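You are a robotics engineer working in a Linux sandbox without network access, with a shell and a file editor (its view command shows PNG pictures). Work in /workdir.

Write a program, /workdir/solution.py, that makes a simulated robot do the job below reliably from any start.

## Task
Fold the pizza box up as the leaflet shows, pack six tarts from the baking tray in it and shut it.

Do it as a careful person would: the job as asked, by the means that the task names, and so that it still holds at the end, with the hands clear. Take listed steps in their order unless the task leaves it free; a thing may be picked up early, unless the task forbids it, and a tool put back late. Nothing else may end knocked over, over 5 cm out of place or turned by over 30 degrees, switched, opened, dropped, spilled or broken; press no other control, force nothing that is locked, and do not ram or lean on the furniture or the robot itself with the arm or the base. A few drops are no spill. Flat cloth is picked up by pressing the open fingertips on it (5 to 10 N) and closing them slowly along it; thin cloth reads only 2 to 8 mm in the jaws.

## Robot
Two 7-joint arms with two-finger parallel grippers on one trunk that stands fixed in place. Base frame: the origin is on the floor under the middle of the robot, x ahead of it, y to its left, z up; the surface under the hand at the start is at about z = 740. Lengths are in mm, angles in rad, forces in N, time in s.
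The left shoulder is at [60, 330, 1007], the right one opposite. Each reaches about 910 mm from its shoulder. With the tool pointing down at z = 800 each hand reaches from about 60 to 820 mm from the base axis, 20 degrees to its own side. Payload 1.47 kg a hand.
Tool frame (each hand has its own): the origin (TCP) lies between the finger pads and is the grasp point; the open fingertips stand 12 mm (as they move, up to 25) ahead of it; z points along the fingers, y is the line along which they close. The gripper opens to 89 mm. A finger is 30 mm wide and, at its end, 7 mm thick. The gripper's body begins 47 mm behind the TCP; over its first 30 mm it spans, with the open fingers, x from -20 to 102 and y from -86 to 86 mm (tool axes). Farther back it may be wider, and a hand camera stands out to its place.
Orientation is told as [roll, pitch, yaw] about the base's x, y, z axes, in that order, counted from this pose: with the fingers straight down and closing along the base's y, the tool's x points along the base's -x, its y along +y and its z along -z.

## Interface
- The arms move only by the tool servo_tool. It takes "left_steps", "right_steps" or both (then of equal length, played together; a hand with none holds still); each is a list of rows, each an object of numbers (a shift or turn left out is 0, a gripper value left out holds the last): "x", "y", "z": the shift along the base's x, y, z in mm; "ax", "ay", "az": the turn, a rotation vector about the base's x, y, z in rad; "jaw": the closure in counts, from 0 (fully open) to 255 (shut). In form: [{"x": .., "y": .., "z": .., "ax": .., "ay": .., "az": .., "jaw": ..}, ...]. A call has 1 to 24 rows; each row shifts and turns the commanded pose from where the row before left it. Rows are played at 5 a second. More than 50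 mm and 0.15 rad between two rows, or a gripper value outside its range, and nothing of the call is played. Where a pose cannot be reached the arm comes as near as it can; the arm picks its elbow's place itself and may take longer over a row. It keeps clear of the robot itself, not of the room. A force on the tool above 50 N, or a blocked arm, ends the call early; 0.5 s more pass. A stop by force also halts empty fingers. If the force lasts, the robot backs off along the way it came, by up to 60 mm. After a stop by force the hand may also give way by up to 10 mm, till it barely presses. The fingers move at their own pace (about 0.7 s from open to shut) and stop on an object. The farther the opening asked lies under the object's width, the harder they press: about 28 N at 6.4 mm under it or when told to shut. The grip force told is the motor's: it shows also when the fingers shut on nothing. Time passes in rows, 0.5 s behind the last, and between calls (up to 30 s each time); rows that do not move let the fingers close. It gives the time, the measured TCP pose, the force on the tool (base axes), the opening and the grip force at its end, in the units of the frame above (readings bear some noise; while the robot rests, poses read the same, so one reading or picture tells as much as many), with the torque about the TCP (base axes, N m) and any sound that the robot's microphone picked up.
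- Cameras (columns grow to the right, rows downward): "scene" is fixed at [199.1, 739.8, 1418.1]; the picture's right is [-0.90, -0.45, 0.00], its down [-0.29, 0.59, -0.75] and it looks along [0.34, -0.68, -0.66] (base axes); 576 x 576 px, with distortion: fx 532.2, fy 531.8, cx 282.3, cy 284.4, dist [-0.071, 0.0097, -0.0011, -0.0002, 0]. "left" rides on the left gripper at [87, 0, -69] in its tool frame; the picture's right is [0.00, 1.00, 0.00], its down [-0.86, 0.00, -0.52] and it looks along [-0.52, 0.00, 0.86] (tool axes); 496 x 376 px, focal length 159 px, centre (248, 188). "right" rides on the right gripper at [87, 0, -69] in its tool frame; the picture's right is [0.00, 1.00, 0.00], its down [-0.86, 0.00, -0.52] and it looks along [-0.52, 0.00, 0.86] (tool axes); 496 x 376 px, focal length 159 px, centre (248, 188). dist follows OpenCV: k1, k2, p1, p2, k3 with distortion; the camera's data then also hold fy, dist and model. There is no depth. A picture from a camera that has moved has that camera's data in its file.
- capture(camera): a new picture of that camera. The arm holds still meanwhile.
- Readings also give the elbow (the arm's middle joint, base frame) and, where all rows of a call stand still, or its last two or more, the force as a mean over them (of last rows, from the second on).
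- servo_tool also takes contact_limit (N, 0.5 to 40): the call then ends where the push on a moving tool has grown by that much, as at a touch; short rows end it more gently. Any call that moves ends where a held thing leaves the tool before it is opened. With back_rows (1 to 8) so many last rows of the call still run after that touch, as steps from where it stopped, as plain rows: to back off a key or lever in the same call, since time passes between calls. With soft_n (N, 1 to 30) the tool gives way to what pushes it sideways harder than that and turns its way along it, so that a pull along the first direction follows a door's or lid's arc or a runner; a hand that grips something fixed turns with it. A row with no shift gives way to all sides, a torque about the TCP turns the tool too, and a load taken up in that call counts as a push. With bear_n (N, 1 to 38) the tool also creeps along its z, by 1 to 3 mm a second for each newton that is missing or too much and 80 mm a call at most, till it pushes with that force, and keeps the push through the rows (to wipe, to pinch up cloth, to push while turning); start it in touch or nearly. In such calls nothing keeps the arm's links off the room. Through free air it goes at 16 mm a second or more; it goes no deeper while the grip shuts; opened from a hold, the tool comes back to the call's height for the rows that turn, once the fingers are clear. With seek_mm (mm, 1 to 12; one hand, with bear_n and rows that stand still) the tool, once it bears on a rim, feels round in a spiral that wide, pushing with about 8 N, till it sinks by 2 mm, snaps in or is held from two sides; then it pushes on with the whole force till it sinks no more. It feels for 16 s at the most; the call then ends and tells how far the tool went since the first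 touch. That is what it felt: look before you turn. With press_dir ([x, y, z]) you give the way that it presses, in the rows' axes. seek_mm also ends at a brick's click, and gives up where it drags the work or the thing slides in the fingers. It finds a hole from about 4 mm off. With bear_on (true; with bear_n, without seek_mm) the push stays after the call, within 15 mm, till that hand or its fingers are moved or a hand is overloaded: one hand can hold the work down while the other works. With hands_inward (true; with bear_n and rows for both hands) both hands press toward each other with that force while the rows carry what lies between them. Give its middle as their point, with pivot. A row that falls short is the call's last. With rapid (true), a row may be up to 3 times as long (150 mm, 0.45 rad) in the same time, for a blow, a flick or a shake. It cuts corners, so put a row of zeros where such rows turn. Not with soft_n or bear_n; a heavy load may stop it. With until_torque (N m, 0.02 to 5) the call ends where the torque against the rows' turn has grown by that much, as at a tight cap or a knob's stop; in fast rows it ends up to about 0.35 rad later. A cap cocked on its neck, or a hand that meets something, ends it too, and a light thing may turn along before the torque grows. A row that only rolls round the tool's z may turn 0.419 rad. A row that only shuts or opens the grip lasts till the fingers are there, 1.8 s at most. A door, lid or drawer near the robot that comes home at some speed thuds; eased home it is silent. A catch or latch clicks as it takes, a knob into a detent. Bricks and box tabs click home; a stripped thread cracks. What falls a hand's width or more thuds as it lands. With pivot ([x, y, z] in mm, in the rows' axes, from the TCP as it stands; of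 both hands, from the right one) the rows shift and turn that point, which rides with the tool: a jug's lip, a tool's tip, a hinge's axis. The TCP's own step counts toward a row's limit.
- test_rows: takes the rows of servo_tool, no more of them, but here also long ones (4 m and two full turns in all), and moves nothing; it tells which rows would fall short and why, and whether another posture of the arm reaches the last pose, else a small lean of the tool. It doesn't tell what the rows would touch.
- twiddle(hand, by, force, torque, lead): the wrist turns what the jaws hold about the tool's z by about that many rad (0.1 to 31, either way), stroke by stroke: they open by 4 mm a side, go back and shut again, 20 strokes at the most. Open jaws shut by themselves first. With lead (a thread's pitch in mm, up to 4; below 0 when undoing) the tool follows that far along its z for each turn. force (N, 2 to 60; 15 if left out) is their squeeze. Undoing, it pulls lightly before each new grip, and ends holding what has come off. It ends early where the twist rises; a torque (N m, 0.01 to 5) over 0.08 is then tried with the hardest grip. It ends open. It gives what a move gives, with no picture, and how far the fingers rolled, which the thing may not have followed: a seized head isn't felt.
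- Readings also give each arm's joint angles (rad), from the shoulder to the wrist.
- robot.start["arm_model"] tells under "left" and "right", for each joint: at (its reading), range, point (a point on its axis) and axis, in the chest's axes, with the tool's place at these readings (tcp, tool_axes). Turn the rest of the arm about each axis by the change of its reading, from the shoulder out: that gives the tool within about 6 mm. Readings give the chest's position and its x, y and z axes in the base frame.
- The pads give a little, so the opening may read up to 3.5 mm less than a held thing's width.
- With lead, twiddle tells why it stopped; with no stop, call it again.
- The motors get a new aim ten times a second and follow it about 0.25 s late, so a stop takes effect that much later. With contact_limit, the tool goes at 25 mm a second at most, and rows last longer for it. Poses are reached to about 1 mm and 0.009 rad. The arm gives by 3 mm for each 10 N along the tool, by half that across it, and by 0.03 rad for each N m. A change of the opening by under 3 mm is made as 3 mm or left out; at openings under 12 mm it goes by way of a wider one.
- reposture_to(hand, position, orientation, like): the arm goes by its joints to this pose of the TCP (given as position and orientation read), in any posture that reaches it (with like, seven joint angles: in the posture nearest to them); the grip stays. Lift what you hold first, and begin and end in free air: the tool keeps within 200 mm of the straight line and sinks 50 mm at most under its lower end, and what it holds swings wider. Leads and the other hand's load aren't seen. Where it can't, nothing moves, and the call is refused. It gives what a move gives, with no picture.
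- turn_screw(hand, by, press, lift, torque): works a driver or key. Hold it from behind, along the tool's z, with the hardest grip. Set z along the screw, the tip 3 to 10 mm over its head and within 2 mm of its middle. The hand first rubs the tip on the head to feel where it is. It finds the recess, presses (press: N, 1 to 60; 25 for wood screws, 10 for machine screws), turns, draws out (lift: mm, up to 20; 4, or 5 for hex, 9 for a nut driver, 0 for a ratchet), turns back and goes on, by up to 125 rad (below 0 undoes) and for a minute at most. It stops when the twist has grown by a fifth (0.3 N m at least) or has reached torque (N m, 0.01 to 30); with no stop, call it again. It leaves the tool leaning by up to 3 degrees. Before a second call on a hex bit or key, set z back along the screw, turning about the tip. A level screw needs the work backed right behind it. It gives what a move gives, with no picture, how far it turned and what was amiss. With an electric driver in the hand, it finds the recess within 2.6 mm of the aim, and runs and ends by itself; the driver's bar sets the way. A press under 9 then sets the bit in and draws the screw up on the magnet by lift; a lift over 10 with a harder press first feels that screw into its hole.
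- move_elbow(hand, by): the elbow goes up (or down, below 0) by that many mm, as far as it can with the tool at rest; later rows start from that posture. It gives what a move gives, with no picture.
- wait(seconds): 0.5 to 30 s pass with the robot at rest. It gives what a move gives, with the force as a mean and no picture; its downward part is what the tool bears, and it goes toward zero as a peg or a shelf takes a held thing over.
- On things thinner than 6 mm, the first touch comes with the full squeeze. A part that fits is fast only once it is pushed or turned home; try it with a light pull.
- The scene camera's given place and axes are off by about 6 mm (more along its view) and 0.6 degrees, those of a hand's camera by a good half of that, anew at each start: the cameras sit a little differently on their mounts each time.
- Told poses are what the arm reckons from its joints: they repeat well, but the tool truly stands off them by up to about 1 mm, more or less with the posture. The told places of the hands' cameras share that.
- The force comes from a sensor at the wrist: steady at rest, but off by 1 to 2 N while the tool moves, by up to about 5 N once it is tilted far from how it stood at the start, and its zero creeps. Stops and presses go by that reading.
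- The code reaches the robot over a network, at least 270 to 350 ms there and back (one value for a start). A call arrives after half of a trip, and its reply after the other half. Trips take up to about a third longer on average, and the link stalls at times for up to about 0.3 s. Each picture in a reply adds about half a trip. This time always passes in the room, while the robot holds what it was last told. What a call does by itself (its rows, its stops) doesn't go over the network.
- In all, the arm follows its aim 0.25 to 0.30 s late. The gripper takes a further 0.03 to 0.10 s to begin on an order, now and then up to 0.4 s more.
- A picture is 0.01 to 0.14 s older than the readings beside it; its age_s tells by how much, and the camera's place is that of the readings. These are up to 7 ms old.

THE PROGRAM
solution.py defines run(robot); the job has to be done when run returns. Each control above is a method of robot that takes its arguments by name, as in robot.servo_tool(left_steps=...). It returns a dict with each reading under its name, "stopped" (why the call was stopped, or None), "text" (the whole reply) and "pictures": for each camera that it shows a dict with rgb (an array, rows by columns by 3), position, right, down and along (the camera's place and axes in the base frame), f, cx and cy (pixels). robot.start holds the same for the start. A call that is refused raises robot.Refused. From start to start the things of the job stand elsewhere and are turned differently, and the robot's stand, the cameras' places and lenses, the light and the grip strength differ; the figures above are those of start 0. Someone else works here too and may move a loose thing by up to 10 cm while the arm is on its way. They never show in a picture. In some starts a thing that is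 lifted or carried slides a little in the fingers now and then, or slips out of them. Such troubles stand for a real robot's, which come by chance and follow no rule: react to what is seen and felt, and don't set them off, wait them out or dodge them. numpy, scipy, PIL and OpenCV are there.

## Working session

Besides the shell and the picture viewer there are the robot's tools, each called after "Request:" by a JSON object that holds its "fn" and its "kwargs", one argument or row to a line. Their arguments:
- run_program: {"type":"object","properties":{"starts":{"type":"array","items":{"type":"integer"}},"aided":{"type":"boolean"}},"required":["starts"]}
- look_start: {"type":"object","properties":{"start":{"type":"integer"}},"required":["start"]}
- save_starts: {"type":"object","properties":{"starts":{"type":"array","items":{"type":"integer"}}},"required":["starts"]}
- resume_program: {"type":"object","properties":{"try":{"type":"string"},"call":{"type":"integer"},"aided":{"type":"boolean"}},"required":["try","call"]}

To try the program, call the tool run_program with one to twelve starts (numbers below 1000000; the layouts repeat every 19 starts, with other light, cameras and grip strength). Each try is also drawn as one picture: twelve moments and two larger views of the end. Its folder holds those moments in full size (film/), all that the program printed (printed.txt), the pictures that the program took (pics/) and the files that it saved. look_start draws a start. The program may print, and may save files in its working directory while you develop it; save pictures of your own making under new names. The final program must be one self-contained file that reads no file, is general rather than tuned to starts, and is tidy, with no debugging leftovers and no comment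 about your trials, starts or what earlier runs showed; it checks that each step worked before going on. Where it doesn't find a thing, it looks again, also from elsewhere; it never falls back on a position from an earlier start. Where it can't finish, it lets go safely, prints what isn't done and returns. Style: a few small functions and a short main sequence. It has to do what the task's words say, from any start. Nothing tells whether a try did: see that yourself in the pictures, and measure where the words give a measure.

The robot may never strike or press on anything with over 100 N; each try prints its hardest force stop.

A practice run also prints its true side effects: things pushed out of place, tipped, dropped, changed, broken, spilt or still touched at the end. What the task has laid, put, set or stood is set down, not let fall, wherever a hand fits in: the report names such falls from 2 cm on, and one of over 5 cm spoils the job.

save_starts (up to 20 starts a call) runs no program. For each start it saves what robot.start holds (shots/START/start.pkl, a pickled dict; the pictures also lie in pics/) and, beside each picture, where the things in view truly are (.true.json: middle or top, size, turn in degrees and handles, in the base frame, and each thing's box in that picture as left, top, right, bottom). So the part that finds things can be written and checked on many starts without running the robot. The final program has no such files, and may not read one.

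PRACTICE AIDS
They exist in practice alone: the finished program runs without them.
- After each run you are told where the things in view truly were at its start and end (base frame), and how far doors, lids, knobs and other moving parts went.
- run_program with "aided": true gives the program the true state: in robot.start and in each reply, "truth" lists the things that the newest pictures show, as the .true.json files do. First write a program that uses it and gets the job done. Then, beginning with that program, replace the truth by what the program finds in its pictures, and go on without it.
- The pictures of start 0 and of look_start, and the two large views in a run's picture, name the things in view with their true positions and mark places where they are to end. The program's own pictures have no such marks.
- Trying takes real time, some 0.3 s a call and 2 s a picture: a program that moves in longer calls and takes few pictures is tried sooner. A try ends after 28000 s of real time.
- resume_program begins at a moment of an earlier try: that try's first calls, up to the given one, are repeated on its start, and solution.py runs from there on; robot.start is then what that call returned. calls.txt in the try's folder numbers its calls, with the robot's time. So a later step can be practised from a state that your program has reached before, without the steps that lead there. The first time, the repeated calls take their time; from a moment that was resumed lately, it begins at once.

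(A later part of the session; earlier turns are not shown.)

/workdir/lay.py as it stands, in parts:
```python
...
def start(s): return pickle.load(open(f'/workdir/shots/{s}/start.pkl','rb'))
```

```bash
cd /workdir; cat runs/031*/log.txt | cut -c1-170; for r in 036 038 039; do cat runs/$r*/log.txt | sed -E "s/ ?(LF|RF|LB|RB|LS|RS)=[-0-9.]*//g" | grep -v aim | cut -c1-150 | head -24; done
```

```text
1 l [ 445.7  125.5 1049.3] e [ 0.2 -0.2  0.1] F [0.4 0.4 0.1] w 8.8   box 590 131 741 y0 t0 |
1 r [ 427.7 -295.1 1000.1] e [-0.1 -0.1  0.2] F [-0.2  0.1  0. ] w 9.2   box 590 131 741 y0 t0 |
2 l [590.3 318.2 808. ] e [ 0.3 -0.2 -0. ] F [ 0.   0.  -0.1] w 8.8   box 590 131 741 y0 t0 |
2 r [589.6  43.4 809.6] e [-0.4 -0.2  1.6] F [ 0.  -0.3  0.9] w 9.2   box 590 131 741 y0 t0 |
3 l [591.5 318.4 770.4] e [ 1.5 -0.   7.7] F [-4.5  0.4 14.9] w 9.2   box 591 131 741 y0 t0 |
3 r [591.8  43.7 770.7] e [1.8 0.1 8. ] F [-0.6 -1.9 11.2] w 9.5   box 591 131 741 y0 t0 |
4 l [386.5 400.6 770.3] e [6.5 1.2 7.6] F [ 7.  -1.5 17.6] w 9.5   box 467 201 742 y6 t0 |LB=0.5 LS=0.4 LW=1.4
4 r [385.5 123.4 770.5] e [ 5.5 -1.2  7.8] F [ 3.6 -3.9 12.7] w 8.5   box 467 201 742 y6 t0 |LB=0.5 LS=0.4 LW=1.4
5 l [379.7 399.3 868.2] e [-0.3 -0.1  0.2] F [-0.1 -0.2  0.2] w 8.5   box 465 202 742 y6 t0 |LB=0.5 LS=0.4 LW=1.4
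5 r [379.5 124.2 869. ] e [-0.5 -0.4  1. ] F [-0.3 -0.3  0.9] w 7.9   box 465 202 742 y6 t0 |LB=0.5 LS=0.4 LW=1.4
6 cap left box 465 202 742 y6 t0 |LB=0.5 LS=0.4 LW=1.4
7 l [451.4 330.4 900. ] e [1.4 0.4 0. ] F [ 0.1  0.1 -0.1] w 8.5   box 465 202 742 y6 t0 |LS=0.4 RB=0.4
9 r [483.9 149.1 770.1] e [ 5.4  5.8 22.1] F [-1.3 -0.9 28.3] w 7.9   box 465 202 741 y6 t0 |LS=0.4
10 r [483.7 148.9 770. ] e [ 7.   7.2 26.3] F [-0.5 -0.5 33.3] w 7.9   box 465 202 741 y6 t0 |LS=0.4
12 l [303.3 185.6 764.9] e [0.2 0.2 1.3] F [-1.1  1.8  5.9] w 8.5   box 465 202 741 y6 t0 |LB=0.5 LS=0.4
13 l [309.2 186.  765. ] e [-4.9  0.4 -0.2] F [-8.4 -1.4  5.8] w 8.5   box 465 202 741 y6 t0 |LB=0.5
13 r [482.8 148.8 769.9] e [12.3  4.8 28.2] F [ 4.6 -0.3 34.1] w 9.2   box 465 202 741 y6 t0 |LB=0.5
edge [369.4 192.3 740.3]
14 l [325.6 189.2 799.8] e [-6.7  1.4 -0.6] F [-13.7   0.5   7.2] w 8.5   box 466 202 741 y6 t0 |LB=0.5 LS=49.8
15 l [300.2 185.3 767.9] e [-1.   0.1 -0.1] F [0.4 0.  0.2] w 8.5   box 466 202 741 y6 t0 |LB=0.5 LS=21.2
15 r [483.5 149.1 770. ] e [ 6.8  7.4 26.3] F [-0.7  0.8 32.9] w 8.8   box 466 202 741 y6 t0 |LB=0.5 LS=21.2
16 l [377.2 247.1 786.1] e [-0.8 -2.1  6.3] F [-9.  -4.1 17. ] w 8.8   box 468 204 741 y5 t0 |LB=-15.4 LF=-15.4 LS=143
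dwell box 468 204 741 y4 t0 |LB=-27.9 LF=-27.9 LS=146.6 [-5.6 -4.2 12.1]
18 l [327.1 243.  856.3] e [-0.2  0.6 -0.1] F [0.3 0.2 0.1] w 8.5   box 468 204 741 y4 t0 |LB=-12.8 LF=-12.8 LS=86.7
20 l [628.9 216.  764.6] e [0.5 0.5 2.2] F [0.  1.  3.6] w 8.5   box 468 204 741 y4 t0 |LF=-12.8 LS=86.7 RB=0.4
21 l [623.5 214.4 764.8] e [8.1 1.8 9.1] F [8.6 2.1 8.6] w 8.5   box 468 204 741 y4 t0 |LF=-12.8 LS=86.7 RB=0.4
21 r [485.  150.2 770. ] e [ 1.9 11.  24.3] F [-3.8  3.7 30. ] w 7.9   box 468 204 741 y4 t0 |LF=-12.8 LS=86.7 RB=0.4
edge [563.1 210.2 740.1]
22 l [606.4 213.8 798. ] e [11.7  3.6 10.7] F [16.1  4.4  8.5] w 8.5   box 465 203 741 y5 t0 |LF=-12.8 LS=86.7 RB=0.4 RS=47.2
23 l [630.9 215.  767.3] e [-0.6  0.  -0.5] F [-0.3  0.3 -0.1] w 8.5   box 465 203 741 y5 t0 |LF=-12.8 LS=86.7 RB=0.4 RS=20.1
23 r [483.6 149.1 769.9] e [ 6.9  7.4 26.2] F [-1.1  0.5 33.3] w 7.9   box 465 203 741 y5 t0 |LF=-12.8 LS=86.7 RB=0.4 RS=20.1
24 l [548.  260.  786.9] e [ 7.5 -3.8 11.9] F [ 6.2 -3.3 13.8] w 8.8   box 464 203 741 y6 t0 |LS=86.7 RB=-7 RF=-7.1 RS=138.9
dwell box 464 204 741 y6 t0 |LS=86.7 RB=-21.5 RF=-21.5 RS=143.8 [ 5.  -3.4 11.9]
26 l [595.7 267.1 851.8] e [ 0.1  0.7 -0.7] F [ 0.   0.3 -0.1] w 8.5   box 464 204 741 y6 t0 |LF=-12.8 LS=86.7 RB=-8.1 RF=-8 RS=84.9
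28 l [520.3 291.1 774. ] e [ 0.2 -0.5 -0.7] F [-0.3  0.6  0.4] w 8.5   box 464 204 741 y6 t0 |LS=86.6 RB=150.5 RF=-8 RS=83.4
30 l [526.8 338.8 844.1] e [-0.3  0.3 -0.6] F [0.1 0.1 0.2] w 8.5   box 464 203 741 y6 t0 |LS=86.6 RB=87.9 RF=-8 RS=82.4
32 l [391.4 277.6 775.4] e [ 0.5 -0.5  0.7] F [0.6 0.7 0.2] w 8.5   box 464 203 741 y6 t0 |LB=150.8 LS=84.7 RF=-8 RS=82.4
34 l [374.1 322.4 845. ] e [-0.3 -0.1  0.3] F [0.2 0.1 0.4] w 8.5   box 464 203 741 y6 t0 |LB=88.3 LS=84.2 RF=-8 RS=82.4
35 r [482.4 150.2 880.7] e [-0.1  0.   0.8] F [-0.3 -0.4  0.2] w 7.9   box 464 203 742 y6 t0 |LB=88.3 LS=84.2 LW=1.3 RF=-8 RS=82.4
36 r [484.3   4.7 896.1] e [-0.6 -0.4  1.4] F [-0.1  0.  -0.1] w 7.9   box 464 203 742 y6 t0 |LB=88.3 LS=84.2 LW=1.3 RB=87.9
37 l [455.4 280.3 867.8] e [-0.5 -0.7  0.4] F [ 0.3 -0.1  0.2] w 8.5   box 464 203 742 y6 t0 |LB=88.3 LS=84.2 RB=87.9 RS=82.4
38 cap left box 464 203 742 y6 t0 |LB=88.3 LS=84.2 RB=87.9 RS=82.4
40 l [458.1 230.1 770.3] e [ 4.5 -1.1 11.8] F [-1.4 -3.3 27.3] w 8.5   box 464 203 741 y6 t0 |LB=88.3 LS=84.2 RB=87.9 RS=82.4
41 l [457.8 230.  770.3] e [ 6.9  1.2 14.5] F [ 1.2 -0.4 30.7] w 8.5   box 464 203 741 y6 t0 |LB=88.3 LS=84.2 RB=87.9 RS=82.4
43 r [537.4 129.6 775.7] e [0.3 0.7 1. ] F [-0.6 -0.7  0.3] w 7.9   box 464 203 741 y6 t0 |LB=88.3 LS=84.2 RB=87.9 RF=152.7 RS=82.8
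45 r [553.9  84.3 845.5] e [ 0.3 -0.2  0.8] F [-0.1  0.1 -0.2] w 7.9   box 464 203 741 y6 t0 |LB=88.3 LS=84.2 RB=87.9 RF=89.2 RS=82.3
47 r [408.2 116.5 775.3] e [0.3 1.1 0.6] F [ 0.5 -0.1  0. ] w 7.9   box 464 203 741 y6 t0 |LB=88.3 LF=149.6 LS=85.3 RB=87.9 RS=82.3
49 r [401.   69.5 845.1] e [0.1 1.  0.4] F [-0.1 -0.2  0.1] w 7.9   box 464 203 741 y6 t0 |LB=88.3 LF=87.7 LS=84.3 RB=87.9 RS=82.3
50 cap scene box 464 203 741 y6 t0 |LB=88.3 LF=87.7 LS=84.3 RB=87.9 RS=82.3
51 cap left box 464 203 741 y6 t0 |LB=88.3 LF=87.7 LS=84.3 RB=87.9 RS=82.3
52 r [485.9  -5.3 865.1] e [-0.1  0.5  0.4] F [-0.2  0.2  0. ] w 7.9   box 464 203 741 y6 t0 |LB=88.2 LF=87.7 LS=84.3 RB=87.9 RS=82.3
54 r [485.8 -13.7 764.8] e [-0.2 -0.5  1.7] F [0.9 0.3 2. ] w 7.9   box 464 203 741 y6 t0 |LB=88.2 LS=84.3 RB=87.9 RS=82.3
55 l [457.5 229.7 770.2] e [ 6.8  3.1 14.2] F [-1.3  2.7 33.5] w 9.2   box 464 203 741 y6 t0 |LB=88.2 LS=84.3 RB=87.9 RS=82.3
55 r [484.   -7.2 765.1] e [ 0.8 -4.   2.9] F [ 0.5 -5.8  5.3] w 7.9   box 464 203 741 y6 t0 |LB=88.2 LS=84.3 RB=87.9 RS=82.3
edge [472.4 102.7 740.4]
56 r [479.5  25.1 834.3] e [ 1.6 -3.7  1.5] F [ 2.4 -5.4  3. ] w 7.6   box 464 203 741 y6 t0 |FW=36.4 IW=11.9 LB=88.2 LS=84.3 RB=87.9 RS=82.3 WT=13.3
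57 l [457.6 229.8 770.2] e [ 6.7  1.  14.4] F [-2.   0.8 34.2] w 8.8   box 464 203 741 y6 t0 |FW=12 LB=88.2 LS=84.3 RB=87.9 RS=82.3
57 r [484.6 -15.8 769. ] e [-0.2 -0.6  0.9] F [ 0.1 -0.6 -0.2] w 7.9   box 464 203 741 y6 t0 |FW=12 LB=88.2 LS=84.3 RB=87.9 RS=82.3
58 cap left box 464 203 741 y6 t0 |FW=12 LB=88.2 LS=84.3 RB=87.9 RS=82.3
59 r [484.6   1.8 775.3] e [ 1.9 -6.1  0.8] F [-0.7 -8.8  1.7] w 0.0   box 464 203 741 y6 t0 |FW=12.2
60 r [484.4   4.7 784.4] e [ 2.7 -7.1  1.4] F [  0.1 -10.    2.5] w 0.0   box 464 203 741 y6 t0 |FW=15.6 IW=2.3 WT=2.4
61 r [483.9   8.7 794.2] e [ 3.4 -8.3  1.6] F [ 1.8 -9.7  2.9] w 0.0   box 464 203 741 y6 t0 |FW=20.5 IW=3.8 WT=4
62 r [482.8  18.3 809.3] e [ 3.6 -7.4  3.2] F [  2.3 -10.5   5.5] w 0.0   box 464 203 741 y6 t0 |FW=25.1 IW=10.1 WT=10.9
63 r [481.7  30.4 820.7] e [ 3.6 -5.5  4.2] F [ 2.4 -8.1  5.8] w 0.0   box 464 203 741 y6 t0 |FW=29.3 IW=14.6 WT=18.3
64 r [480.7  41.8 827.2] e [ 2.7 -3.   3.2] F [ 0.3 -5.5  5. ] w 0.0   box 464 203 741 y6 t0 |FW=31.8 IW=14.6 WT=29.2
65 r [479.1  56.8 832.6] e [ 1.7 -1.2  2.9] F [ 0.5 -3.6  3.4] w 0.0   box 464 203 741 y6 t0 |FW=36.1 IW=14.6 WT=40.4
66 r [477.5  71.  831.9] e [ 0.9 -0.7  1.5] F [ 0.9 -2.7  1. ] w 0.0   box 464 203 741 y6 t0 |FW=38.2 IW=13.4 WT=55.8
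67 r [476.2  84.8 829.6] e [ 1.  -0.1  2.2] F [ 1.5 -2.2  1.8] w 0.0   box 464 203 741 y6 t0 |FW=44.4 IW=11.9 WT=68.7
68 r [474.8  91.9 830.8] e [0.  0.3 1.2] F [-0.4 -2.   0.7] w 0.0   box 464 203 741 y6 t0 |FW=53 IW=9.5 WT=68.3
69 r [474.2 101.7 831.5] e [0.4 0.4 1.9] F [ 0.6 -2.   1. ] w 0.0   box 464 203 741 y6 t0 |FW=65.1 IW=8 WT=63.7
70 r [472.1 116.2 829.1] e [-0.3  0.8  0.9] F [-0.4 -1.6  2.2] w 0.0   box 464 203 741 y6 t0 |FW=77.7 IW=7.7 WT=63.2
71 r [471.4 126.7 825.4] e [0.1 0.5 1.4] F [-1.4 -1.5  3.3] w 0.0   box 464 203 741 y6 t0 |FW=87.4 IW=7.7 WT=62.5
72 r [471.3 133.5 820.7] e [ 0.7 -0.5  2.1] F [-0.7 -4.   3.8] w 0.0   box 464 203 741 y6 t0 |FW=91.2 IW=10.5 WT=65.2
73 r [471.2 134.1 818.1] e [ 1.  -1.1  4.2] F [-0.8 -4.4  6.6] w 0.0   box 464 203 741 y6 t0 |FW=91.2 IW=15.2 WT=65.8
74 cap left box 464 203 741 y6 t0 |FW=91.2 IW=15.2 WT=66.1
75 r [473.8 109.7 815.4] e [0.7 1.9 4. ] F [0.8 0.  3.6] w 56.0   box 464 203 741 y6 t0 |FW=91 IW=10.8 WT=68
76 cap left box 464 203 741 y6 t0 |FW=91 IW=10.8 WT=68.1
77 r [473.6 112.6 808.1] e [1.2 1.9 4.6] F [0.9 0.7 4.7] w 56.3   box 464 203 741 y6 t0 |FW=90.8 IW=13.3 WT=76.6
78 r [473.4 113.9 803.3] e [1.1 2.3 4.4] F [-0.3  1.   5.2] w 52.4   box 464 203 741 y6 t0 |FW=90.3 IW=13.3 WT=86
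79 r [472.7 117.2 799.2] e [0.7 2.2 3.8] F [0.  0.7 4.5] w 43.2   box 464 203 741 y6 t0 |FW=88.1 IW=13.1 WT=96.5
80 r [472.9 117.4 798.5] e [0.8 1.7 6.8] F [-1.5 -1.5  8.6] w 36.7   box 464 203 741 y6 t0 |FW=88.6 IW=17.4 WT=97.9
81 r [473.7 115.  795.6] e [ 1.4 -0.1  7.4] F [-3.7 -6.2 11.8] w 28.8   box 464 203 741 y6 t0 |FW=89.4 IW=28.6 WT=98.1
82 r [474.3 114.9 792.4] e [1.7 1.5 7.1] F [-1.5 -3.1 10.1] w 28.1   box 464 203 741 y6 t0 |FW=90.1 IW=34.3 WT=98.3
77 r [473.7 112.1 805.7] e [1.3 2.4 4. ] F [0.3 0.4 4.9] w 56.3   box 464 203 741 y6 t0 |FW=90.8 IW=13.2 LW=1.2 RW=0.7 WT=80.5
78 r [473.2 114.1 800.6] e [1.  2.6 4.4] F [-0.2  1.   4.9] w 54.4   box 464 203 741 y6 t0 |FW=90.8 IW=13.2 LW=1.2 RW=0.7 WT=88.8
79 r [472.9 117.6 795.5] e [1.  3.  4.6] F [0.4 1.6 5.3] w 50.0   box 464 203 741 y6 t0 |FW=89.5 IW=13.4 LW=1.2 RW=0.7 WT=97.5
80 r [472.4 120.3 791.4] e [0.7 3.8 6.1] F [1.2 2.5 6.4] w 43.6   box 464 203 741 y6 t0 |FW=89.5 IW=21.8 LW=1.2 RW=0.7 WT=98.1
81 r [472.7 118.4 785.8] e [0.9 2.4 6.5] F [-0.1 -0.5  8.4] w 39.6   box 464 203 741 y6 t0 |FW=89.8 IW=37.3 LW=1.2 RW=0.7 WT=98.2
82 (slip stop row 2 )
83 (slip stop row 1 )
84 r [471.7 116.1 775.5] e [-0.2  1.4  1.8] F [-1.   1.6  3.6] w 32.0   box 464 203 741 y6 t0 |FW=89.6 IW=48.6 LW=1.2 RW=0.7 WT=97.6
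85 r [472.7 114.  771.7] e [0.6 1.  2.6] F [-0.9  1.7  4.1] w 27.5   box 464 203 741 y6 t0 |FW=89.6 IW=56.9 LW=1.2 RW=0.7 WT=97.9
86 r [472.8 114.1 767.9] e [-0.1  0.   0.7] F [-0.4  1.9  2.5] w 27.5   box 464 203 741 y6 t0 |FW=89.5 IW=57.8 LW=1.2 RW=0.7 WT=97.5
87 cap left box 464 203 741 y6 t0 |FW=89.5 IW=58 LW=1.2 RW=0.7 WT=97.5
88 r [472.9 112.7 767.8] e [-0.6  0.5 -1. ] F [ 0.   2.5 -0.2] w 25.9   box 464 203 741 y6 t0 |FW=88.7 IW=61.5 LW=1.2 RW=0.7 WT=96.7
8.3 []
89 r [473.1 110.8 768.2] e [-0.8  1.6 -0.7] F [-0.4  3.6 -0.2] w 21.6   box 464 203 741 y6 t0 |FW=88.5 IW=80 LW=1.2 RW=0.7 WT=84.3
14.9 []
90 r [473.6 107.5 768.3] e [-0.6  1.3 -0.4] F [ 0.   4.  -0.9] w 14.4   box 464 203 741 y6 t0 |FW=89.2 IW=101.7 LW=1.2 RW=0.7 WT=71.5
12.8 []
91 r [473.9 104.9 768.1] e [-0.3 -0.6 -0. ] F [-3.1 -0.3  1.2] w 9.2   box 464 203 741 y6 t0 |FW=89.9 IW=109 LW=1.2 RW=0.7 WT=71.2
28.0 []
92 cap left box 464 203 741 y6 t0 |FW=89.9 IW=108.9 LW=1.2 WT=71.3
93 r [474.2 105.5 770. ] e [-0.  -0.  -0.6] F [-0.3 -0.1 -0.1] w 29.2   box 464 203 741 y6 t0 |FW=89.5 IW=101.6 LW=1.2 WT=77.3
94 r [474.6 104.9 844.3] e [ 0.4 -0.6 -0.3] F [ 0.  -0.1 -0.4] w 29.2   box 464 203 741 y6 t0 |FW=89.5 IW=100.8 LW=1.2 WT=78.1
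95 cap left box 464 203 741 y6 t0 |FW=89.5 IW=100.8 LW=1.2 RW=0.7 WT=78.1
97 r [473.6 107.7 812.7] e [0.6 0.7 4.5] F [-0.4 -0.1  5.4] w 0.0   box 464 203 741 y6 t0 |FW=89.5 IW=98.3 LW=1.2 RW=0.7 WT=80.6
{'heard': 'click, click'}
98 r [473.6 107.7 812.6] e [1.6 1.7 7.9] F [-0.8 -0.2 10.7] w 0.0   box 464 203 741 y6 t0 |FW=89.4 IW=98.3 LW=1.2 RW=0.6 WT=80.6
{}
99 r [473.5 107.6 812.6] e [ 2.5  2.5 11.4] F [ 0.8  0.7 14.5] w 0.0   box 464 203 741 y6 t0 |FW=89.4 IW=98.2 LW=1.2 RW=0.6 WT=80.7
{}
100 r [473.5 107.5 812.3] e [ 3.5  3.4 14.6] F [-0.3  1.  20.1] w 0.0   box 464 203 741 y6 t0 |FW=89.4 IW=96.2 LW=1.2 RW=0.6 WT=82.9
{}
101 r [473.3 107.8 811.6] e [ 4.3  4.7 17.4] F [-0.5  0.6 24.4] w 0.0   box 464 203 741 y6 t0 |FW=89.5 IW=92 LW=1.2 RW=0.6 WT=87.1
{}
102 r [473.3 107.8 811.3] e [ 5.3  5.7 20.6] F [ 1.1  2.2 27.5] w 0.0   box 464 203 741 y6 t0 |FW=89.5 IW=88.9 LW=1.2 RW=0.6 WT=90.2
{}
t: 230.2
left_position: [457.6, 230.8, 770.2]
left_orientation: [-0.026, 0.797, 1.658]
left_wrist_force: [-1.0, 1.8, 33.5]
left_wrist_torque: [-0.14, 0.12, -0.02]
left_width: 8.8
left_gripper_force: 1.1
left_joint angles: [0.213, 0.312, -0.297, 2.429, 1.297, 0.935, -2.639]
left_elbow: [198.1, 316.1, 1270.0]
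right_position: [473.3, 107.8, 811.3]
right_orientation: [-0.019, 0.014, -3.033]
right_wrist_force: [1.1, 2.2, 27.5]
```

```bash
mkdir -p /workdir/src; cd /workdir; cat > src/a_base.py <<'E'
"""Fold a pizza box from its flat blank, pack six tarts in it and shut it.

Lengths are in mm, angles in degrees and forces in N. The box frame has its origin on the table
under the middle of the bottom panel: u runs across the box, v from the front wall to the lid.
"""
import re
from dataclasses import dataclass, field, replace
from typing import NamedTuple

import cv2
import numpy as np
from scipy.spatial.transform import Rotation

HANDS = ("left", "right")
SHOULDER = {"left": np.array([60.0, 330.0]), "right": np.array([60.0, -330.0])}
TABLE = 740.0
UP = np.array([0.0, 0.0, 1.0])
OPEN = 88.7              # the widest opening of the jaws
SLACK = 8.7              # a narrow opening at which empty jaws never squeeze
FINGER = 15.0            # half a finger's width


class Trouble(Exception):
    """A step cannot be finished."""


# ---------------------------------------------------------------------------------- geometry

def sin(angle):
    return np.sin(np.radians(angle))


def cos(angle):
    return np.cos(np.radians(angle))


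def turn(axis, angle):
    return Rotation.from_euler(axis, angle, degrees=True).as_matrix()


def attitude(yaw, roll=0.0, pitch=0.0):
    """Tool axes: fingers down, turned by yaw, then tipped towards +y (roll) and -x (pitch)."""
    return turn("y", pitch) @ turn("x", roll) @ turn("z", yaw) @ np.diag([-1.0, 1.0, -1.0])


def tip_length(opening):
    """How far the fingertips stand ahead of the TCP."""
    return np.sqrt(55.0 ** 2 - (opening / 2 - 9) ** 2) - 30.1


class Pose(NamedTuple):
    tcp: np.ndarray
    axes: np.ndarray
    opening: float

    def shifted(self, by):
        return self._replace(tcp=self.tcp + by)

    def opened(self, opening):
        return self._replace(opening=opening)

    @property
    def tip(self):
        return self.tcp + self.axes[:, 2] * tip_length(self.opening)


def tip_at(point, axes, opening=SLACK, aside=0.0):
    """The pose that has the fingertips' middle, or the spot `aside` along the tool's y, at point."""
    return Pose(point - axes @ [0.0, aside, tip_length(opening)], axes, opening)


def between(start, end, step, count=None):
    """The poses of the rows from start to end."""
    twist = Rotation.from_matrix(end.axes @ start.axes.T).as_rotvec()
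    shift = end.tcp - start.tcp
    needed = max(np.linalg.norm(shift) / step, np.linalg.norm(twist) / 0.12, count or 1)
    shares = np.linspace(0, 1, int(np.ceil(needed)) + 1)[1:]
    return [Pose(start.tcp + shift * s, Rotation.from_rotvec(twist * s).as_matrix() @ start.axes,
                 end.opening) for s in shares]


# -------------------------------------------------------------------------------------- arms

class Arms:
    """Both arms, moved through absolute poses."""

    JOINT_GIVE = np.array([1.7, 1.15, 1.2, 1.45, 0.9, 0.4, 0.0]) * 1e-6   # rad for each N mm

    def __init__(self, robot):
        self.robot, self.now, self.model = robot, robot.start, robot.start["arm_model"]
        self.aim = {hand: self.pose(hand) for hand in HANDS}
        self.heard = ""

    def pose(self, hand):
        axes = Rotation.from_euler("xyz", self.now[hand + "_orientation"]).as_matrix()
        return Pose(np.array(self.now[hand + "_position"], float), axes @ attitude(0),
                    self.width(hand))

    def width(self, hand):
        return float(self.now[hand + "_width"])

    def force(self, hand):
        return np.array(self.now[hand + "_wrist_force"], float)

    def give(self, hand):
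        """The matrix that tells how far the tool yields to a force in the present posture."""
        model = self.model[hand]
        axes, shift, joints = np.eye(3), np.zeros(3), []
        for axis, point, zero, angle in zip(np.array(model["axis"]), np.array(model["point"]),
                                            model["at"], self.now[hand + "_joint angles"]):
            joints.append((axes @ axis, axes @ point + shift))
            bend = Rotation.from_rotvec(axis * (angle - zero)).as_matrix()
            axes, shift = axes @ bend, shift + axes @ (point - bend @ point)
        tcp = axes @ np.array(model["tcp"]) + shift
        levers = np.array([np.cross(axis, tcp - point) for axis, point in joints])
        return levers.T @ (self.JOINT_GIVE[:, None] * levers) + 0.18 * np.eye(3)

    def wait(self, seconds):
        self.note(self.robot.wait(seconds=seconds))

    def note(self, reply):
        self.now = reply
        self.heard += reply.get("heard") or ""

    def rows(self, hand, poses):
        rows, last = [], self.aim[hand]
        for pose in poses:
            twist = Rotation.from_matrix(pose.axes @ last.axes.T).as_rotvec()
            row = dict(zip(("x", "y", "z", "ax", "ay", "az"),
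                           np.r_[pose.tcp - last.tcp, twist].tolist()))
            row["jaw"] = int(np.clip(round(255 * (1 - pose.opening / OPEN)), 0, 255))
            rows.append(row)
            last = pose
        return rows

    def move(self, paths, step=40.0, count=None, touch=None):
        """Move the hands along their lists of poses, in `count` rows or more to each pose.

        With `touch` the move ends where the push has grown by so much; it then returns False.
        """
        plan = {}
        for hand, path in paths.items():
            plan[hand] = [pose for start, end in zip([self.aim[hand]] + path, path)
                          for pose in between(start, end, step, count)]
        while any(plan.values()):
            size = min(24, max(len(poses) for poses in plan.values()))
            batch = {hand: (poses + (poses or [self.aim[hand]])[-1:] * size)[:size]
                     for hand, poses in plan.items()}
            steps = {hand + "_steps": self.rows(hand, poses) for hand, poses in batch.items()}
            self.note(self.robot.servo_tool(**steps, **({"contact_limit": touch} if touch else {})))
            stop = self.now["stopped"]
            if not stop:
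                self.aim.update({hand: poses[-1] for hand, poses in batch.items()})
                plan = {hand: poses[size:] for hand, poses in plan.items()}
                continue
            done = int((re.findall(r"row (\d+)", stop) or [1])[0]) - 1
            rest = {hand: (plan.get(hand) or [self.aim[hand]]) for hand in HANDS}
            rest = {hand: poses[done:] or poses[-1:] for hand, poses in rest.items()}
            self.aim = {hand: self.pose(hand).opened(rest[hand][0].opening) for hand in HANDS}
            if "held thing left" not in stop:
                if touch:
                    return False
                raise Trouble("a move was stopped: " + stop)
            plan = {hand: between(self.aim[hand], poses[0], 20.0) + poses[1:]
                    for hand, poses in rest.items()}
        for hand in paths:
            loaded = np.linalg.norm(self.force(hand)) > 6
            if np.linalg.norm(self.pose(hand).tcp - self.aim[hand].tcp) > (45 if loaded else 8):
                self.aim[hand] = self.pose(hand).opened(self.aim[hand].opening)
                raise Trouble("the %s hand does not reach its place" % hand)
        return True

    def go(self, hand, *path, **options):
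        return self.move({hand: list(path)}, **options)

    def settle(self, hand, *path, **options):
        """Move through free air, and count further moves from where the hand then reads."""
        self.go(hand, *path, path[-1], **options)
        self.aim[hand] = self.aim[hand]._replace(tcp=self.pose(hand).tcp)

E
cat > dev.py <<'E'

# ======================================================================= development harness
import pickle as _pk, glob as _glob, builtins as _bi, traceback as _tb, time as _time
np.set_printoptions(precision=1,suppress=True,linewidth=200)
_LOG=open('log.txt','w')
def log(*a): _bi.print(*a,file=_LOG); _LOG.flush()
def print(*a): log('PRINT',*a); _bi.print(*a)
_SHORT={'left side':'LS','right side':'RS','left front ear':'LF','right front ear':'RF','left back ear':'LB','right back ear':'RB','front wall':'FW','wall top':'WT','inner wall':'IW','back wall':'BW','lid':'LID','left lid wing':'LW','right lid wing':'RW','lid flap':'FL','':'box'}
def tru(r): return {_SHORT.get(t['name'][10:],t['name'][10:]):t for t in r.get('truth',[]) if 'pizza' in t['name']}
class Rec:
    def __init__(s,robot,n=0): s.robot=robot; s.start=robot.start; s.n=n; s.Refused=robot.Refused; s.seen={}; s.truth=robot.start; s.pics=0
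    def angs(s,r):
        T=tru(r); o=''
        new={k:round(t['now']) for k,t in T.items() if 'now' in t}
        if 'box' in T: new['box']='%d,%d,%d,y%d,t%d'%(*T['box']['centre'],T['box']['yaw'],T['box']['tilt'])
        o=' '.join('%s=%s'%(k,v) for k,v in sorted(new.items()) if (v!=s.seen.get(k,0) if k=='box' else abs(v-s.seen.get(k,0))>=2))
        for k,v in new.items():
            if k=='box' or abs(v-s.seen.get(k,0))>=2: s.seen[k]=v
        return o
    def __getattr__(s,name):
        def f(**kw):
            r=getattr(s.robot,name)(**kw); s.n+=1
            if 'truth' in r: s.truth=r
            o='%d %s'%(s.n,name.replace('servo_tool','').replace('capture','cap '+kw.get('camera','')))
            for h in HANDS:
                if h+'_steps' in kw and name=='servo_tool':
                    o+=' %s %d,%d,%d F%s w%.1f'%(h[0].upper(),*r[h+'_position'],str(np.array(r[h+'_wrist_force'])).replace('  ',' '),r[h+'_width'])
                    if SHOWQ: o+=' q '+' '.join('%.1f'%q for q in r[h+'_joint angles'])
            if name=='capture': _pk.dump((r['pictures'][kw['camera']],r.get('truth')),open('cap%03d.pkl'%s.n,'wb')) if KEEP else 0
            log(o,(r.get('stopped') or '')[:70],r.get('heard') or '',s.angs(r))
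            return r
        return f
SHOWQ=False; KEEP=True
E
cat > exp/f1.py <<'E'
import json
def run(robot):
    rec=Rec(robot); arms=Arms(rec); t=tru(robot.start)['box']; x,y=t['centre'][:2]; R=turn('z',t['yaw'])
    _pk.dump((robot.start['pictures']['left'],robot.start['truth']),open('cap000.pkl','wb'))
    c=np.array([x,y,740])+R@[0,70,0]
    for yaw,h in ((0,150),(90,130),(180,150)):
        arms.go('left',Pose(c+UP*h,attitude(yaw),OPEN)); rec.capture(camera='left')
    for v,u in ((-90,0),(100,0),(280,0)):
        arms.go('left',Pose(np.array([x,y,740])+R@[u-10,v,80],R@attitude(180),OPEN)); rec.capture(camera='left')
E
cat src/a_base.py dev.py exp/f1.py > solution.py; python3 -c "import ast;ast.parse(open('solution.py').read())"
```

```text
(no output)
```

Request:
{"fn": "run_program", "kwargs": {
  "starts": [0,2,8,10,13],
  "aided": true
}}

```text
start 0: the program ran to its end; ended at 19 s after 12 calls; force stops 0; side effects: none; picture: runs/053_start0/film.png
truly, at the start (base frame, mm): pizza box middle [590.0, 131.0, 741.0], turned 0.0 degrees; tart middle [659.0, -205.0, 754.0], turned 14.0 degrees; pizza box inside top [590.0, 132.0, 743.0], turned 0.0 degrees; tart middle [661.0, -122.0, 754.0], turned -43.0 degrees; tart middle [493.0, -118.0, 754.0], turned 89.0 degrees; tart middle [577.0, -120.0, 754.0], turned -157.0 degrees; tart middle [491.0, -201.0, 754.0], turned 146.0 degrees; tart middle [575.0, -203.0, 754.0], turned -100.0 degrees; pizza box left side middle [471.0, 130.0, 741.0], turned to 0.0 degrees (shut 90.0, open 0.0); baking tray middle [576.0, -162.0, 744.0], turned 89.0 degrees; pizza box left front ear middle [472.0, 3.0, 741.0], turned to -0.0 degrees (shut 90.0, open 0.0); pizza box left back ear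 middle [471.0, 254.0, 741.0], turned to 0.0 degrees (shut 90.0, open 0.0); rinse arm middle [655.0, -360.0, 762.0], turned 0.0 degrees; wash nozzle middle [545.0, -515.0, 764.0], turned -90.0 degrees; wash arm middle [655.0, -435.0, 764.0], turned 0.0 degrees; pizza box front wall middle [591.0, 6.0, 741.0], turned to -0.0 degrees (shut 90.0, open 0.0)
truly, at the end (base frame, mm): pizza box middle [590.0, 131.0, 741.0], turned 0.0 degrees; tart middle [659.0, -205.0, 754.0], turned 14.0 degrees; pizza box inside top [590.0, 132.0, 743.0], turned 0.0 degrees; tart middle [661.0, -122.0, 754.0], turned -43.0 degrees; tart middle [493.0, -118.0, 754.0], turned 89.0 degrees; tart middle [577.0, -120.0, 754.0], turned -157.0 degrees; tart middle [491.0, -201.0, 754.0], turned 146.0 degrees; tart middle [575.0, -203.0, 754.0], turned -100.0 degrees; pizza box lid middle [589.0, 374.0, 741.0], turned to 0.0 degrees (shut 90.0, open 0.0); pizza box lid flap middle [589.0, 488.0, 741.0], turned to 0.0 degrees (shut 90.0, open 0.0); pizza box left lid wing middle [480.0, 376.0, 741.0], turned to 0.0 degrees (shut 90.0, open 0.0); pizza box right lid wing middle [699.0, 378.0, 741.0], turned to 0.0 degrees (shut 90.0, open 0.0); pizza box back wall middle [590.0, 255.0, 741.0], turned to -0.0 degrees (shut 90.0, open 0.0); pizza box left back ear middle [471.0, 254.0, 741.0], turned to 0.0 degrees (shut 90.0, open 0.0); pizza box right back ear middle [709.0, 255.0, 741.0], turned to 0.0 degrees (shut 90.0, open 0.0); pizza box left side middle [471.0, 130.0, 741.0], turned to 0.0 degrees (shut 90.0, open 0.0)
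truly, parts that move: pizza box left side turns from 90 (shut) to 0 (open) degrees: 0 at the start, 0 to 0 on the way, 0 at the end; pizza box left front ear turns from 90 (shut) to 0 (open) degrees: -0 at the start, -0 to -0 on the way, -0 at the end; pizza box left back ear turns from 90 (shut) to 0 (open) degrees: 0 at the start, 0 to 0 on the way, 0 at the end; pizza box front wall turns from 90 (shut) to 0 (open) degrees: -0 at the start, -0 to -0 on the way, -0 at the end; pizza box back wall turns from 90 (shut) to 0 (open) degrees: -0 at the start, -0 to -0 on the way, -0 at the end; pizza box right back ear turns from 90 (shut) to 0 (open) degrees: 0 at the start, 0 to 0 on the way, 0 at the end; pizza box right side turns from 90 (shut) to 0 (open) degrees: 0 at the start, 0 to 0 on the way, 0 at the end; pizza box lid turns from 90 (shut) to 0 (open) degrees: 0 at the start, 0 to 0 on the way, 0 at the end

start 2: the program ran to its end; ended at 19 s after 12 calls; force stops 0; side effects: none; picture: runs/053_start2/film.png
truly, at the start (base frame, mm): pizza box middle [503.0, 220.0, 741.0], turned 5.0 degrees; tart middle [573.0, -72.0, 754.0], turned -152.0 degrees; pizza box inside top [503.0, 222.0, 743.0], turned 5.0 degrees; tart middle [662.0, -150.0, 754.0], turned 19.0 degrees; tart middle [579.0, -155.0, 754.0], turned -95.0 degrees; tart middle [657.0, -67.0, 754.0], turned -38.0 degrees; tart middle [489.0, -78.0, 754.0], turned 94.0 degrees; tart middle [495.0, -161.0, 754.0], turned 151.0 degrees; pizza box left side middle [384.0, 211.0, 741.0], turned to 0.0 degrees (shut 90.0, open 0.0); pizza box left front ear middle [394.0, 85.0, 741.0], turned to -0.0 degrees (shut 90.0, open 0.0); pizza box front wall middle [513.0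, 96.0, 741.0], turned to -0.0 degrees (shut 90.0, open 0.0); pizza box wall top middle [515.0, 71.0, 741.0], turned to 0.0 degrees (shut 90.0, open 0.0); pizza box inner wall middle [517.0, 45.0, 741.0], turned to 0.0 degrees (shut 90.0, open 0.0); pizza box left back ear middle [375.0, 334.0, 741.0], turned to 0.0 degrees (shut 90.0, open 0.0); pizza box back wall middle [493.0, 344.0, 741.0], turned to -0.0 degrees (shut 90.0, open 0.0); pizza box right side middle [622.0, 230.0, 741.0], turned to 0.0 degrees (shut 90.0, open 0.0)
truly, at the end (base frame, mm): pizza box middle [503.0, 220.0, 741.0], turned 5.0 degrees; tart middle [573.0, -72.0, 754.0], turned -152.0 degrees; pizza box inside top [503.0, 222.0, 743.0], turned 5.0 degrees; tart middle [662.0, -150.0, 754.0], turned 19.0 degrees; tart middle [579.0, -155.0, 754.0], turned -95.0 degrees; tart middle [657.0, -67.0, 754.0], turned -38.0 degrees; tart middle [489.0, -78.0, 754.0], turned 94.0 degrees; tart middle [495.0, -161.0, 754.0], turned 151.0 degrees; pizza box lid middle [484.0, 463.0, 741.0], turned to 0.0 degrees (shut 90.0, open 0.0); pizza box lid flap middle [475.0, 577.0, 741.0], turned to 0.0 degrees (shut 90.0, open 0.0); pizza box left lid wing middle [374.0, 457.0, 741.0], turned to 0.0 degrees (shut 90.0, open 0.0); pizza box right lid wing middle [593.0, 475.0, 741.0], turned to 0.0 degrees (shut 90.0, open 0.0); pizza box back wall middle [493.0, 344.0, 741.0], turned to -0.0 degrees (shut 90.0, open 0.0); pizza box left back ear middle [375.0, 334.0, 741.0], turned to 0.0 degrees (shut 90.0, open 0.0); pizza box right back ear middle [612.0, 353.0, 741.0], turned to 0.0 degrees (shut 90.0, open 0.0); pizza box left side middle [384.0, 211.0, 741.0], turned to 0.0 degrees (shut 90.0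, open 0.0)
truly, parts that move: pizza box left side turns from 90 (shut) to 0 (open) degrees: 0 at the start, 0 to 0 on the way, 0 at the end; pizza box left front ear turns from 90 (shut) to 0 (open) degrees: -0 at the start, -0 to -0 on the way, -0 at the end; pizza box front wall turns from 90 (shut) to 0 (open) degrees: -0 at the start, -0 to -0 on the way, -0 at the end; pizza box wall top turns from 90 (shut) to 0 (open) degrees: 0 at the start, 0 to 0 on the way, 0 at the end; pizza box inner wall turns from 90 (shut) to 0 (open) degrees: 0 at the start, 0 to 0 on the way, 0 at the end; pizza box left back ear turns from 90 (shut) to 0 (open) degrees: 0 at the start, 0 to 0 on the way, 0 at the end; pizza box back wall turns from 90 (shut) to 0 (open) degrees: -0 at the start, -0 to -0 on the way, -0 at the end; pizza box right side turns from 90 (shut) to 0 (open) degrees: 0 at the start, 0 to 0 on the way, 0 at the end

start 8: the program ran to its end; ended at 21 s after 12 calls; force stops 0; side effects: none; picture: runs/053_start8/film.png
truly, at the start (base frame, mm): pizza box middle [637.0, 188.0, 741.0], turned -27.0 degrees; tart middle [541.0, -202.0, 754.0], turned 144.0 degrees; pizza box inside top [638.0, 190.0, 743.0], turned -27.0 degrees; tart middle [624.0, -206.0, 754.0], turned -102.0 degrees; tart middle [708.0, -210.0, 754.0], turned 12.0 degrees; tart middle [545.0, -119.0, 754.0], turned 87.0 degrees; tart middle [628.0, -123.0, 754.0], turned -159.0 degrees; tart middle [712.0, -127.0, 754.0], turned -45.0 degrees; pizza box left front ear middle [474.0, 129.0, 741.0], turned to -0.0 degrees (shut 90.0, open 0.0); pizza box inner wall middle [557.0, 32.0, 741.0], turned to 0.0 degrees (shut 90.0, open 0.0); pizza box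 wall top middle [569.0, 54.0, 741.0], turned to 0.0 degrees (shut 90.0, open 0.0); pizza box front wall middle [581.0, 77.0, 741.0], turned to -0.0 degrees (shut 90.0, open 0.0); pizza box left side middle [531.0, 242.0, 741.0], turned to 0.0 degrees (shut 90.0, open 0.0); pizza box right front ear middle [685.0, 21.0, 741.0], turned to -0.0 degrees (shut 90.0, open 0.0); baking tray middle [626.0, -164.0, 744.0], turned 87.0 degrees; rinse arm middle [655.0, -360.0, 762.0], turned 0.0 degrees
truly, at the end (base frame, mm): pizza box middle [637.0, 188.0, 741.0], turned -27.0 degrees; tart middle [541.0, -202.0, 754.0], turned 144.0 degrees; pizza box inside top [638.0, 190.0, 743.0], turned -27.0 degrees; tart middle [624.0, -206.0, 754.0], turned -102.0 degrees; tart middle [708.0, -210.0, 754.0], turned 12.0 degrees; tart middle [545.0, -119.0, 754.0], turned 87.0 degrees; tart middle [628.0, -123.0, 754.0], turned -159.0 degrees; tart middle [712.0, -127.0, 754.0], turned -45.0 degrees; pizza box lid middle [748.0, 405.0, 741.0], turned to 0.0 degrees (shut 90.0, open 0.0); pizza box lid flap middle [800.0, 507.0, 741.0], turned to 0.0 degrees (shut 90.0, open 0.0); pizza box left lid wing middle [652.0, 457.0, 741.0], turned to 0.0 degrees (shut 90.0, open 0.0); pizza box right lid wing middle [847.0, 357.0, 741.0], turned to 0.0 degrees (shut 90.0, open 0.0); pizza box back wall middle [694.0, 299.0, 741.0], turned to -0.0 degrees (shut 90.0, open 0.0); pizza box left back ear middle [588.0, 352.0, 741.0], turned to 0.0 degrees (shut 90.0, open 0.0); pizza box right back ear middle [799.0, 244.0, 741.0], turned to 0.0 degrees (shut 90.0, open 0.0); pizza box left side middle [531.0, 242.0, 741.0], turned to 0.0 degrees (shut 90.0, open 0.0)
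truly, parts that move: pizza box left front ear turns from 90 (shut) to 0 (open) degrees: -0 at the start, -0 to -0 on the way, -0 at the end; pizza box inner wall turns from 90 (shut) to 0 (open) degrees: 0 at the start, 0 to 0 on the way, 0 at the end; pizza box wall top turns from 90 (shut) to 0 (open) degrees: 0 at the start, 0 to 0 on the way, 0 at the end; pizza box front wall turns from 90 (shut) to 0 (open) degrees: -0 at the start, -0 to -0 on the way, -0 at the end; pizza box left side turns from 90 (shut) to 0 (open) degrees: 0 at the start, 0 to 0 on the way, 0 at the end; pizza box right front ear turns from 90 (shut) to 0 (open) degrees: -0 at the start, -0 to -0 on the way, -0 at the end; pizza box back wall turns from 90 (shut) to 0 (open) degrees: -0 at the start, -0 to -0 on the way, -0 at the end; pizza box right back ear turns from 90 (shut) to 0 (open) degrees: 0 at the start, 0 to 0 on the way, 0 at the end

start 10: the program ran to its end; ended at 19 s after 12 calls; force stops 0; side effects: none; picture: runs/053_start10/film.png
truly, at the start (base frame, mm): pizza box middle [570.0, 161.0, 741.0], turned 29.0 degrees; tart middle [729.0, -85.0, 754.0], turned -30.0 degrees; pizza box inside top [569.0, 163.0, 743.0], turned 29.0 degrees; tart middle [747.0, -166.0, 754.0], turned 27.0 degrees; tart middle [665.0, -184.0, 754.0], turned -87.0 degrees; tart middle [565.0, -121.0, 754.0], turned 102.0 degrees; tart middle [647.0, -103.0, 754.0], turned -144.0 degrees; tart middle [583.0, -202.0, 754.0], turned 159.0 degrees; baking tray middle [656.0, -143.0, 744.0], turned 102.0 degrees; pizza box left back ear middle [406.0, 213.0, 741.0], turned to 0.0 degrees (shut 90.0, open 0.0); rinse arm middle [655.0, -360.0, 762.0], turned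 0.0 degrees; pizza box left side middle [465.0, 104.0, 741.0], turned to 0.0 degrees (shut 90.0, open 0.0); pizza box back wall middle [510.0, 271.0, 741.0], turned to -0.0 degrees (shut 90.0, open 0.0); pizza box left front ear middle [526.0, -7.0, 741.0], turned to -0.0 degrees (shut 90.0, open 0.0); pizza box left lid wing middle [356.0, 325.0, 741.0], turned to 0.0 degrees (shut 90.0, open 0.0); wash arm middle [655.0, -435.0, 764.0], turned 0.0 degrees
truly, at the end (base frame, mm): pizza box middle [570.0, 161.0, 741.0], turned 29.0 degrees; tart middle [729.0, -85.0, 754.0], turned -30.0 degrees; pizza box inside top [569.0, 163.0, 743.0], turned 29.0 degrees; tart middle [747.0, -166.0, 754.0], turned 27.0 degrees; tart middle [665.0, -184.0, 754.0], turned -87.0 degrees; tart middle [565.0, -121.0, 754.0], turned 102.0 degrees; tart middle [647.0, -103.0, 754.0], turned -144.0 degrees; tart middle [583.0, -202.0, 754.0], turned 159.0 degrees; pizza box lid middle [453.0, 375.0, 741.0], turned to 0.0 degrees (shut 90.0, open 0.0); pizza box lid flap middle [399.0, 476.0, 741.0], turned to 0.0 degrees (shut 90.0, open 0.0); pizza box left lid wing middle [356.0, 325.0, 741.0], turned to 0.0 degrees (shut 90.0, open 0.0); pizza box right lid wing middle [548.0, 430.0, 741.0], turned to 0.0 degrees (shut 90.0, open 0.0); pizza box back wall middle [510.0, 271.0, 741.0], turned to -0.0 degrees (shut 90.0, open 0.0); pizza box left back ear middle [406.0, 213.0, 741.0], turned to 0.0 degrees (shut 90.0, open 0.0); pizza box right back ear middle [615.0, 327.0, 741.0], turned to 0.0 degrees (shut 90.0, open 0.0); baking tray middle [656.0, -143.0, 744.0], turned 102.0 degrees
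truly, parts that move: pizza box left back ear turns from 90 (shut) to 0 (open) degrees: 0 at the start, 0 to 0 on the way, 0 at the end; pizza box left side turns from 90 (shut) to 0 (open) degrees: 0 at the start, 0 to 0 on the way, 0 at the end; pizza box back wall turns from 90 (shut) to 0 (open) degrees: -0 at the start, -0 to -0 on the way, -0 at the end; pizza box left front ear turns from 90 (shut) to 0 (open) degrees: -0 at the start, -0 to -0 on the way, -0 at the end; pizza box left lid wing turns from 90 (shut) to 0 (open) degrees: 0 at the start, 0 to 0 on the way, 0 at the end; pizza box right back ear turns from 90 (shut) to 0 (open) degrees: 0 at the start, 0 to 0 on the way, 0 at the end; pizza box right side turns from 90 (shut) to 0 (open) degrees: 0 at the start, 0 to 0 on the way, 0 at the end; pizza box lid turns from 90 (shut) to 0 (open) degrees: 0 at the start, 0 to 0 on the way, 0 at the end

start 13: the program ran to its end; ended at 20 s after 12 calls; force stops 0; side effects: none; picture: runs/053_start13/film.png
truly, at the start (base frame, mm): pizza box middle [558.0, 257.0, 741.0], turned 8.0 degrees; tart middle [664.0, -35.0, 754.0], turned -159.0 degrees; pizza box inside top [557.0, 259.0, 743.0], turned 8.0 degrees; tart middle [660.0, -117.0, 754.0], turned -102.0 degrees; tart middle [748.0, -38.0, 754.0], turned -45.0 degrees; tart middle [580.0, -31.0, 754.0], turned 87.0 degrees; tart middle [744.0, -121.0, 754.0], turned 12.0 degrees; tart middle [576.0, -113.0, 754.0], turned 144.0 degrees; pizza box left side middle [440.0, 241.0, 741.0], turned to 0.0 degrees (shut 90.0, open 0.0); pizza box left back ear middle [423.0, 363.0, 741.0], turned to 0.0 degrees (shut 90.0, open 0.0); pizza box back wall middle [540.0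, 380.0, 741.0], turned to -0.0 degrees (shut 90.0, open 0.0); pizza box left front ear middle [457.0, 115.0, 741.0], turned to -0.0 degrees (shut 90.0, open 0.0); pizza box front wall middle [575.0, 134.0, 741.0], turned to -0.0 degrees (shut 90.0, open 0.0); pizza box wall top middle [578.0, 108.0, 741.0], turned to 0.0 degrees (shut 90.0, open 0.0); pizza box left lid wing middle [415.0, 486.0, 741.0], turned to 0.0 degrees (shut 90.0, open 0.0); pizza box right side middle [676.0, 274.0, 741.0], turned to 0.0 degrees (shut 90.0, open 0.0)
truly, at the end (base frame, mm): pizza box middle [558.0, 257.0, 741.0], turned 8.0 degrees; tart middle [664.0, -35.0, 754.0], turned -159.0 degrees; pizza box inside top [557.0, 259.0, 743.0], turned 8.0 degrees; tart middle [660.0, -117.0, 754.0], turned -102.0 degrees; tart middle [748.0, -38.0, 754.0], turned -45.0 degrees; tart middle [580.0, -31.0, 754.0], turned 87.0 degrees; tart middle [744.0, -121.0, 754.0], turned 12.0 degrees; tart middle [576.0, -113.0, 754.0], turned 144.0 degrees; pizza box lid middle [524.0, 498.0, 741.0], turned to 0.0 degrees (shut 90.0, open 0.0); pizza box lid flap middle [508.0, 611.0, 741.0], turned to 0.0 degrees (shut 90.0, open 0.0); pizza box left lid wing middle [415.0, 486.0, 741.0], turned to 0.0 degrees (shut 90.0, open 0.0); pizza box right lid wing middle [632.0, 516.0, 741.0], turned to 0.0 degrees (shut 90.0, open 0.0); pizza box back wall middle [540.0, 380.0, 741.0], turned to -0.0 degrees (shut 90.0, open 0.0); pizza box left back ear middle [423.0, 363.0, 741.0], turned to 0.0 degrees (shut 90.0, open 0.0); pizza box right back ear middle [658.0, 396.0, 741.0], turned to 0.0 degrees (shut 90.0, open 0.0); pizza box left side middle [440.0, 241.0, 741.0], turned to 0.0 degrees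 (shut 90.0, open 0.0)
truly, parts that move: pizza box left side turns from 90 (shut) to 0 (open) degrees: 0 at the start, 0 to 0 on the way, 0 at the end; pizza box left back ear turns from 90 (shut) to 0 (open) degrees: 0 at the start, 0 to 0 on the way, 0 at the end; pizza box back wall turns from 90 (shut) to 0 (open) degrees: -0 at the start, -0 to -0 on the way, -0 at the end; pizza box left front ear turns from 90 (shut) to 0 (open) degrees: -0 at the start, -0 to -0 on the way, -0 at the end; pizza box front wall turns from 90 (shut) to 0 (open) degrees: -0 at the start, -0 to -0 on the way, -0 at the end; pizza box wall top turns from 90 (shut) to 0 (open) degrees: 0 at the start, 0 to 0 on the way, 0 at the end; pizza box left lid wing turns from 90 (shut) to 0 (open) degrees: 0 at the start, 0 to 0 on the way, 0 at the end; pizza box right side turns from 90 (shut) to 0 (open) degrees: 0 at the start, 0 to 0 on the way, 0 at the end
```

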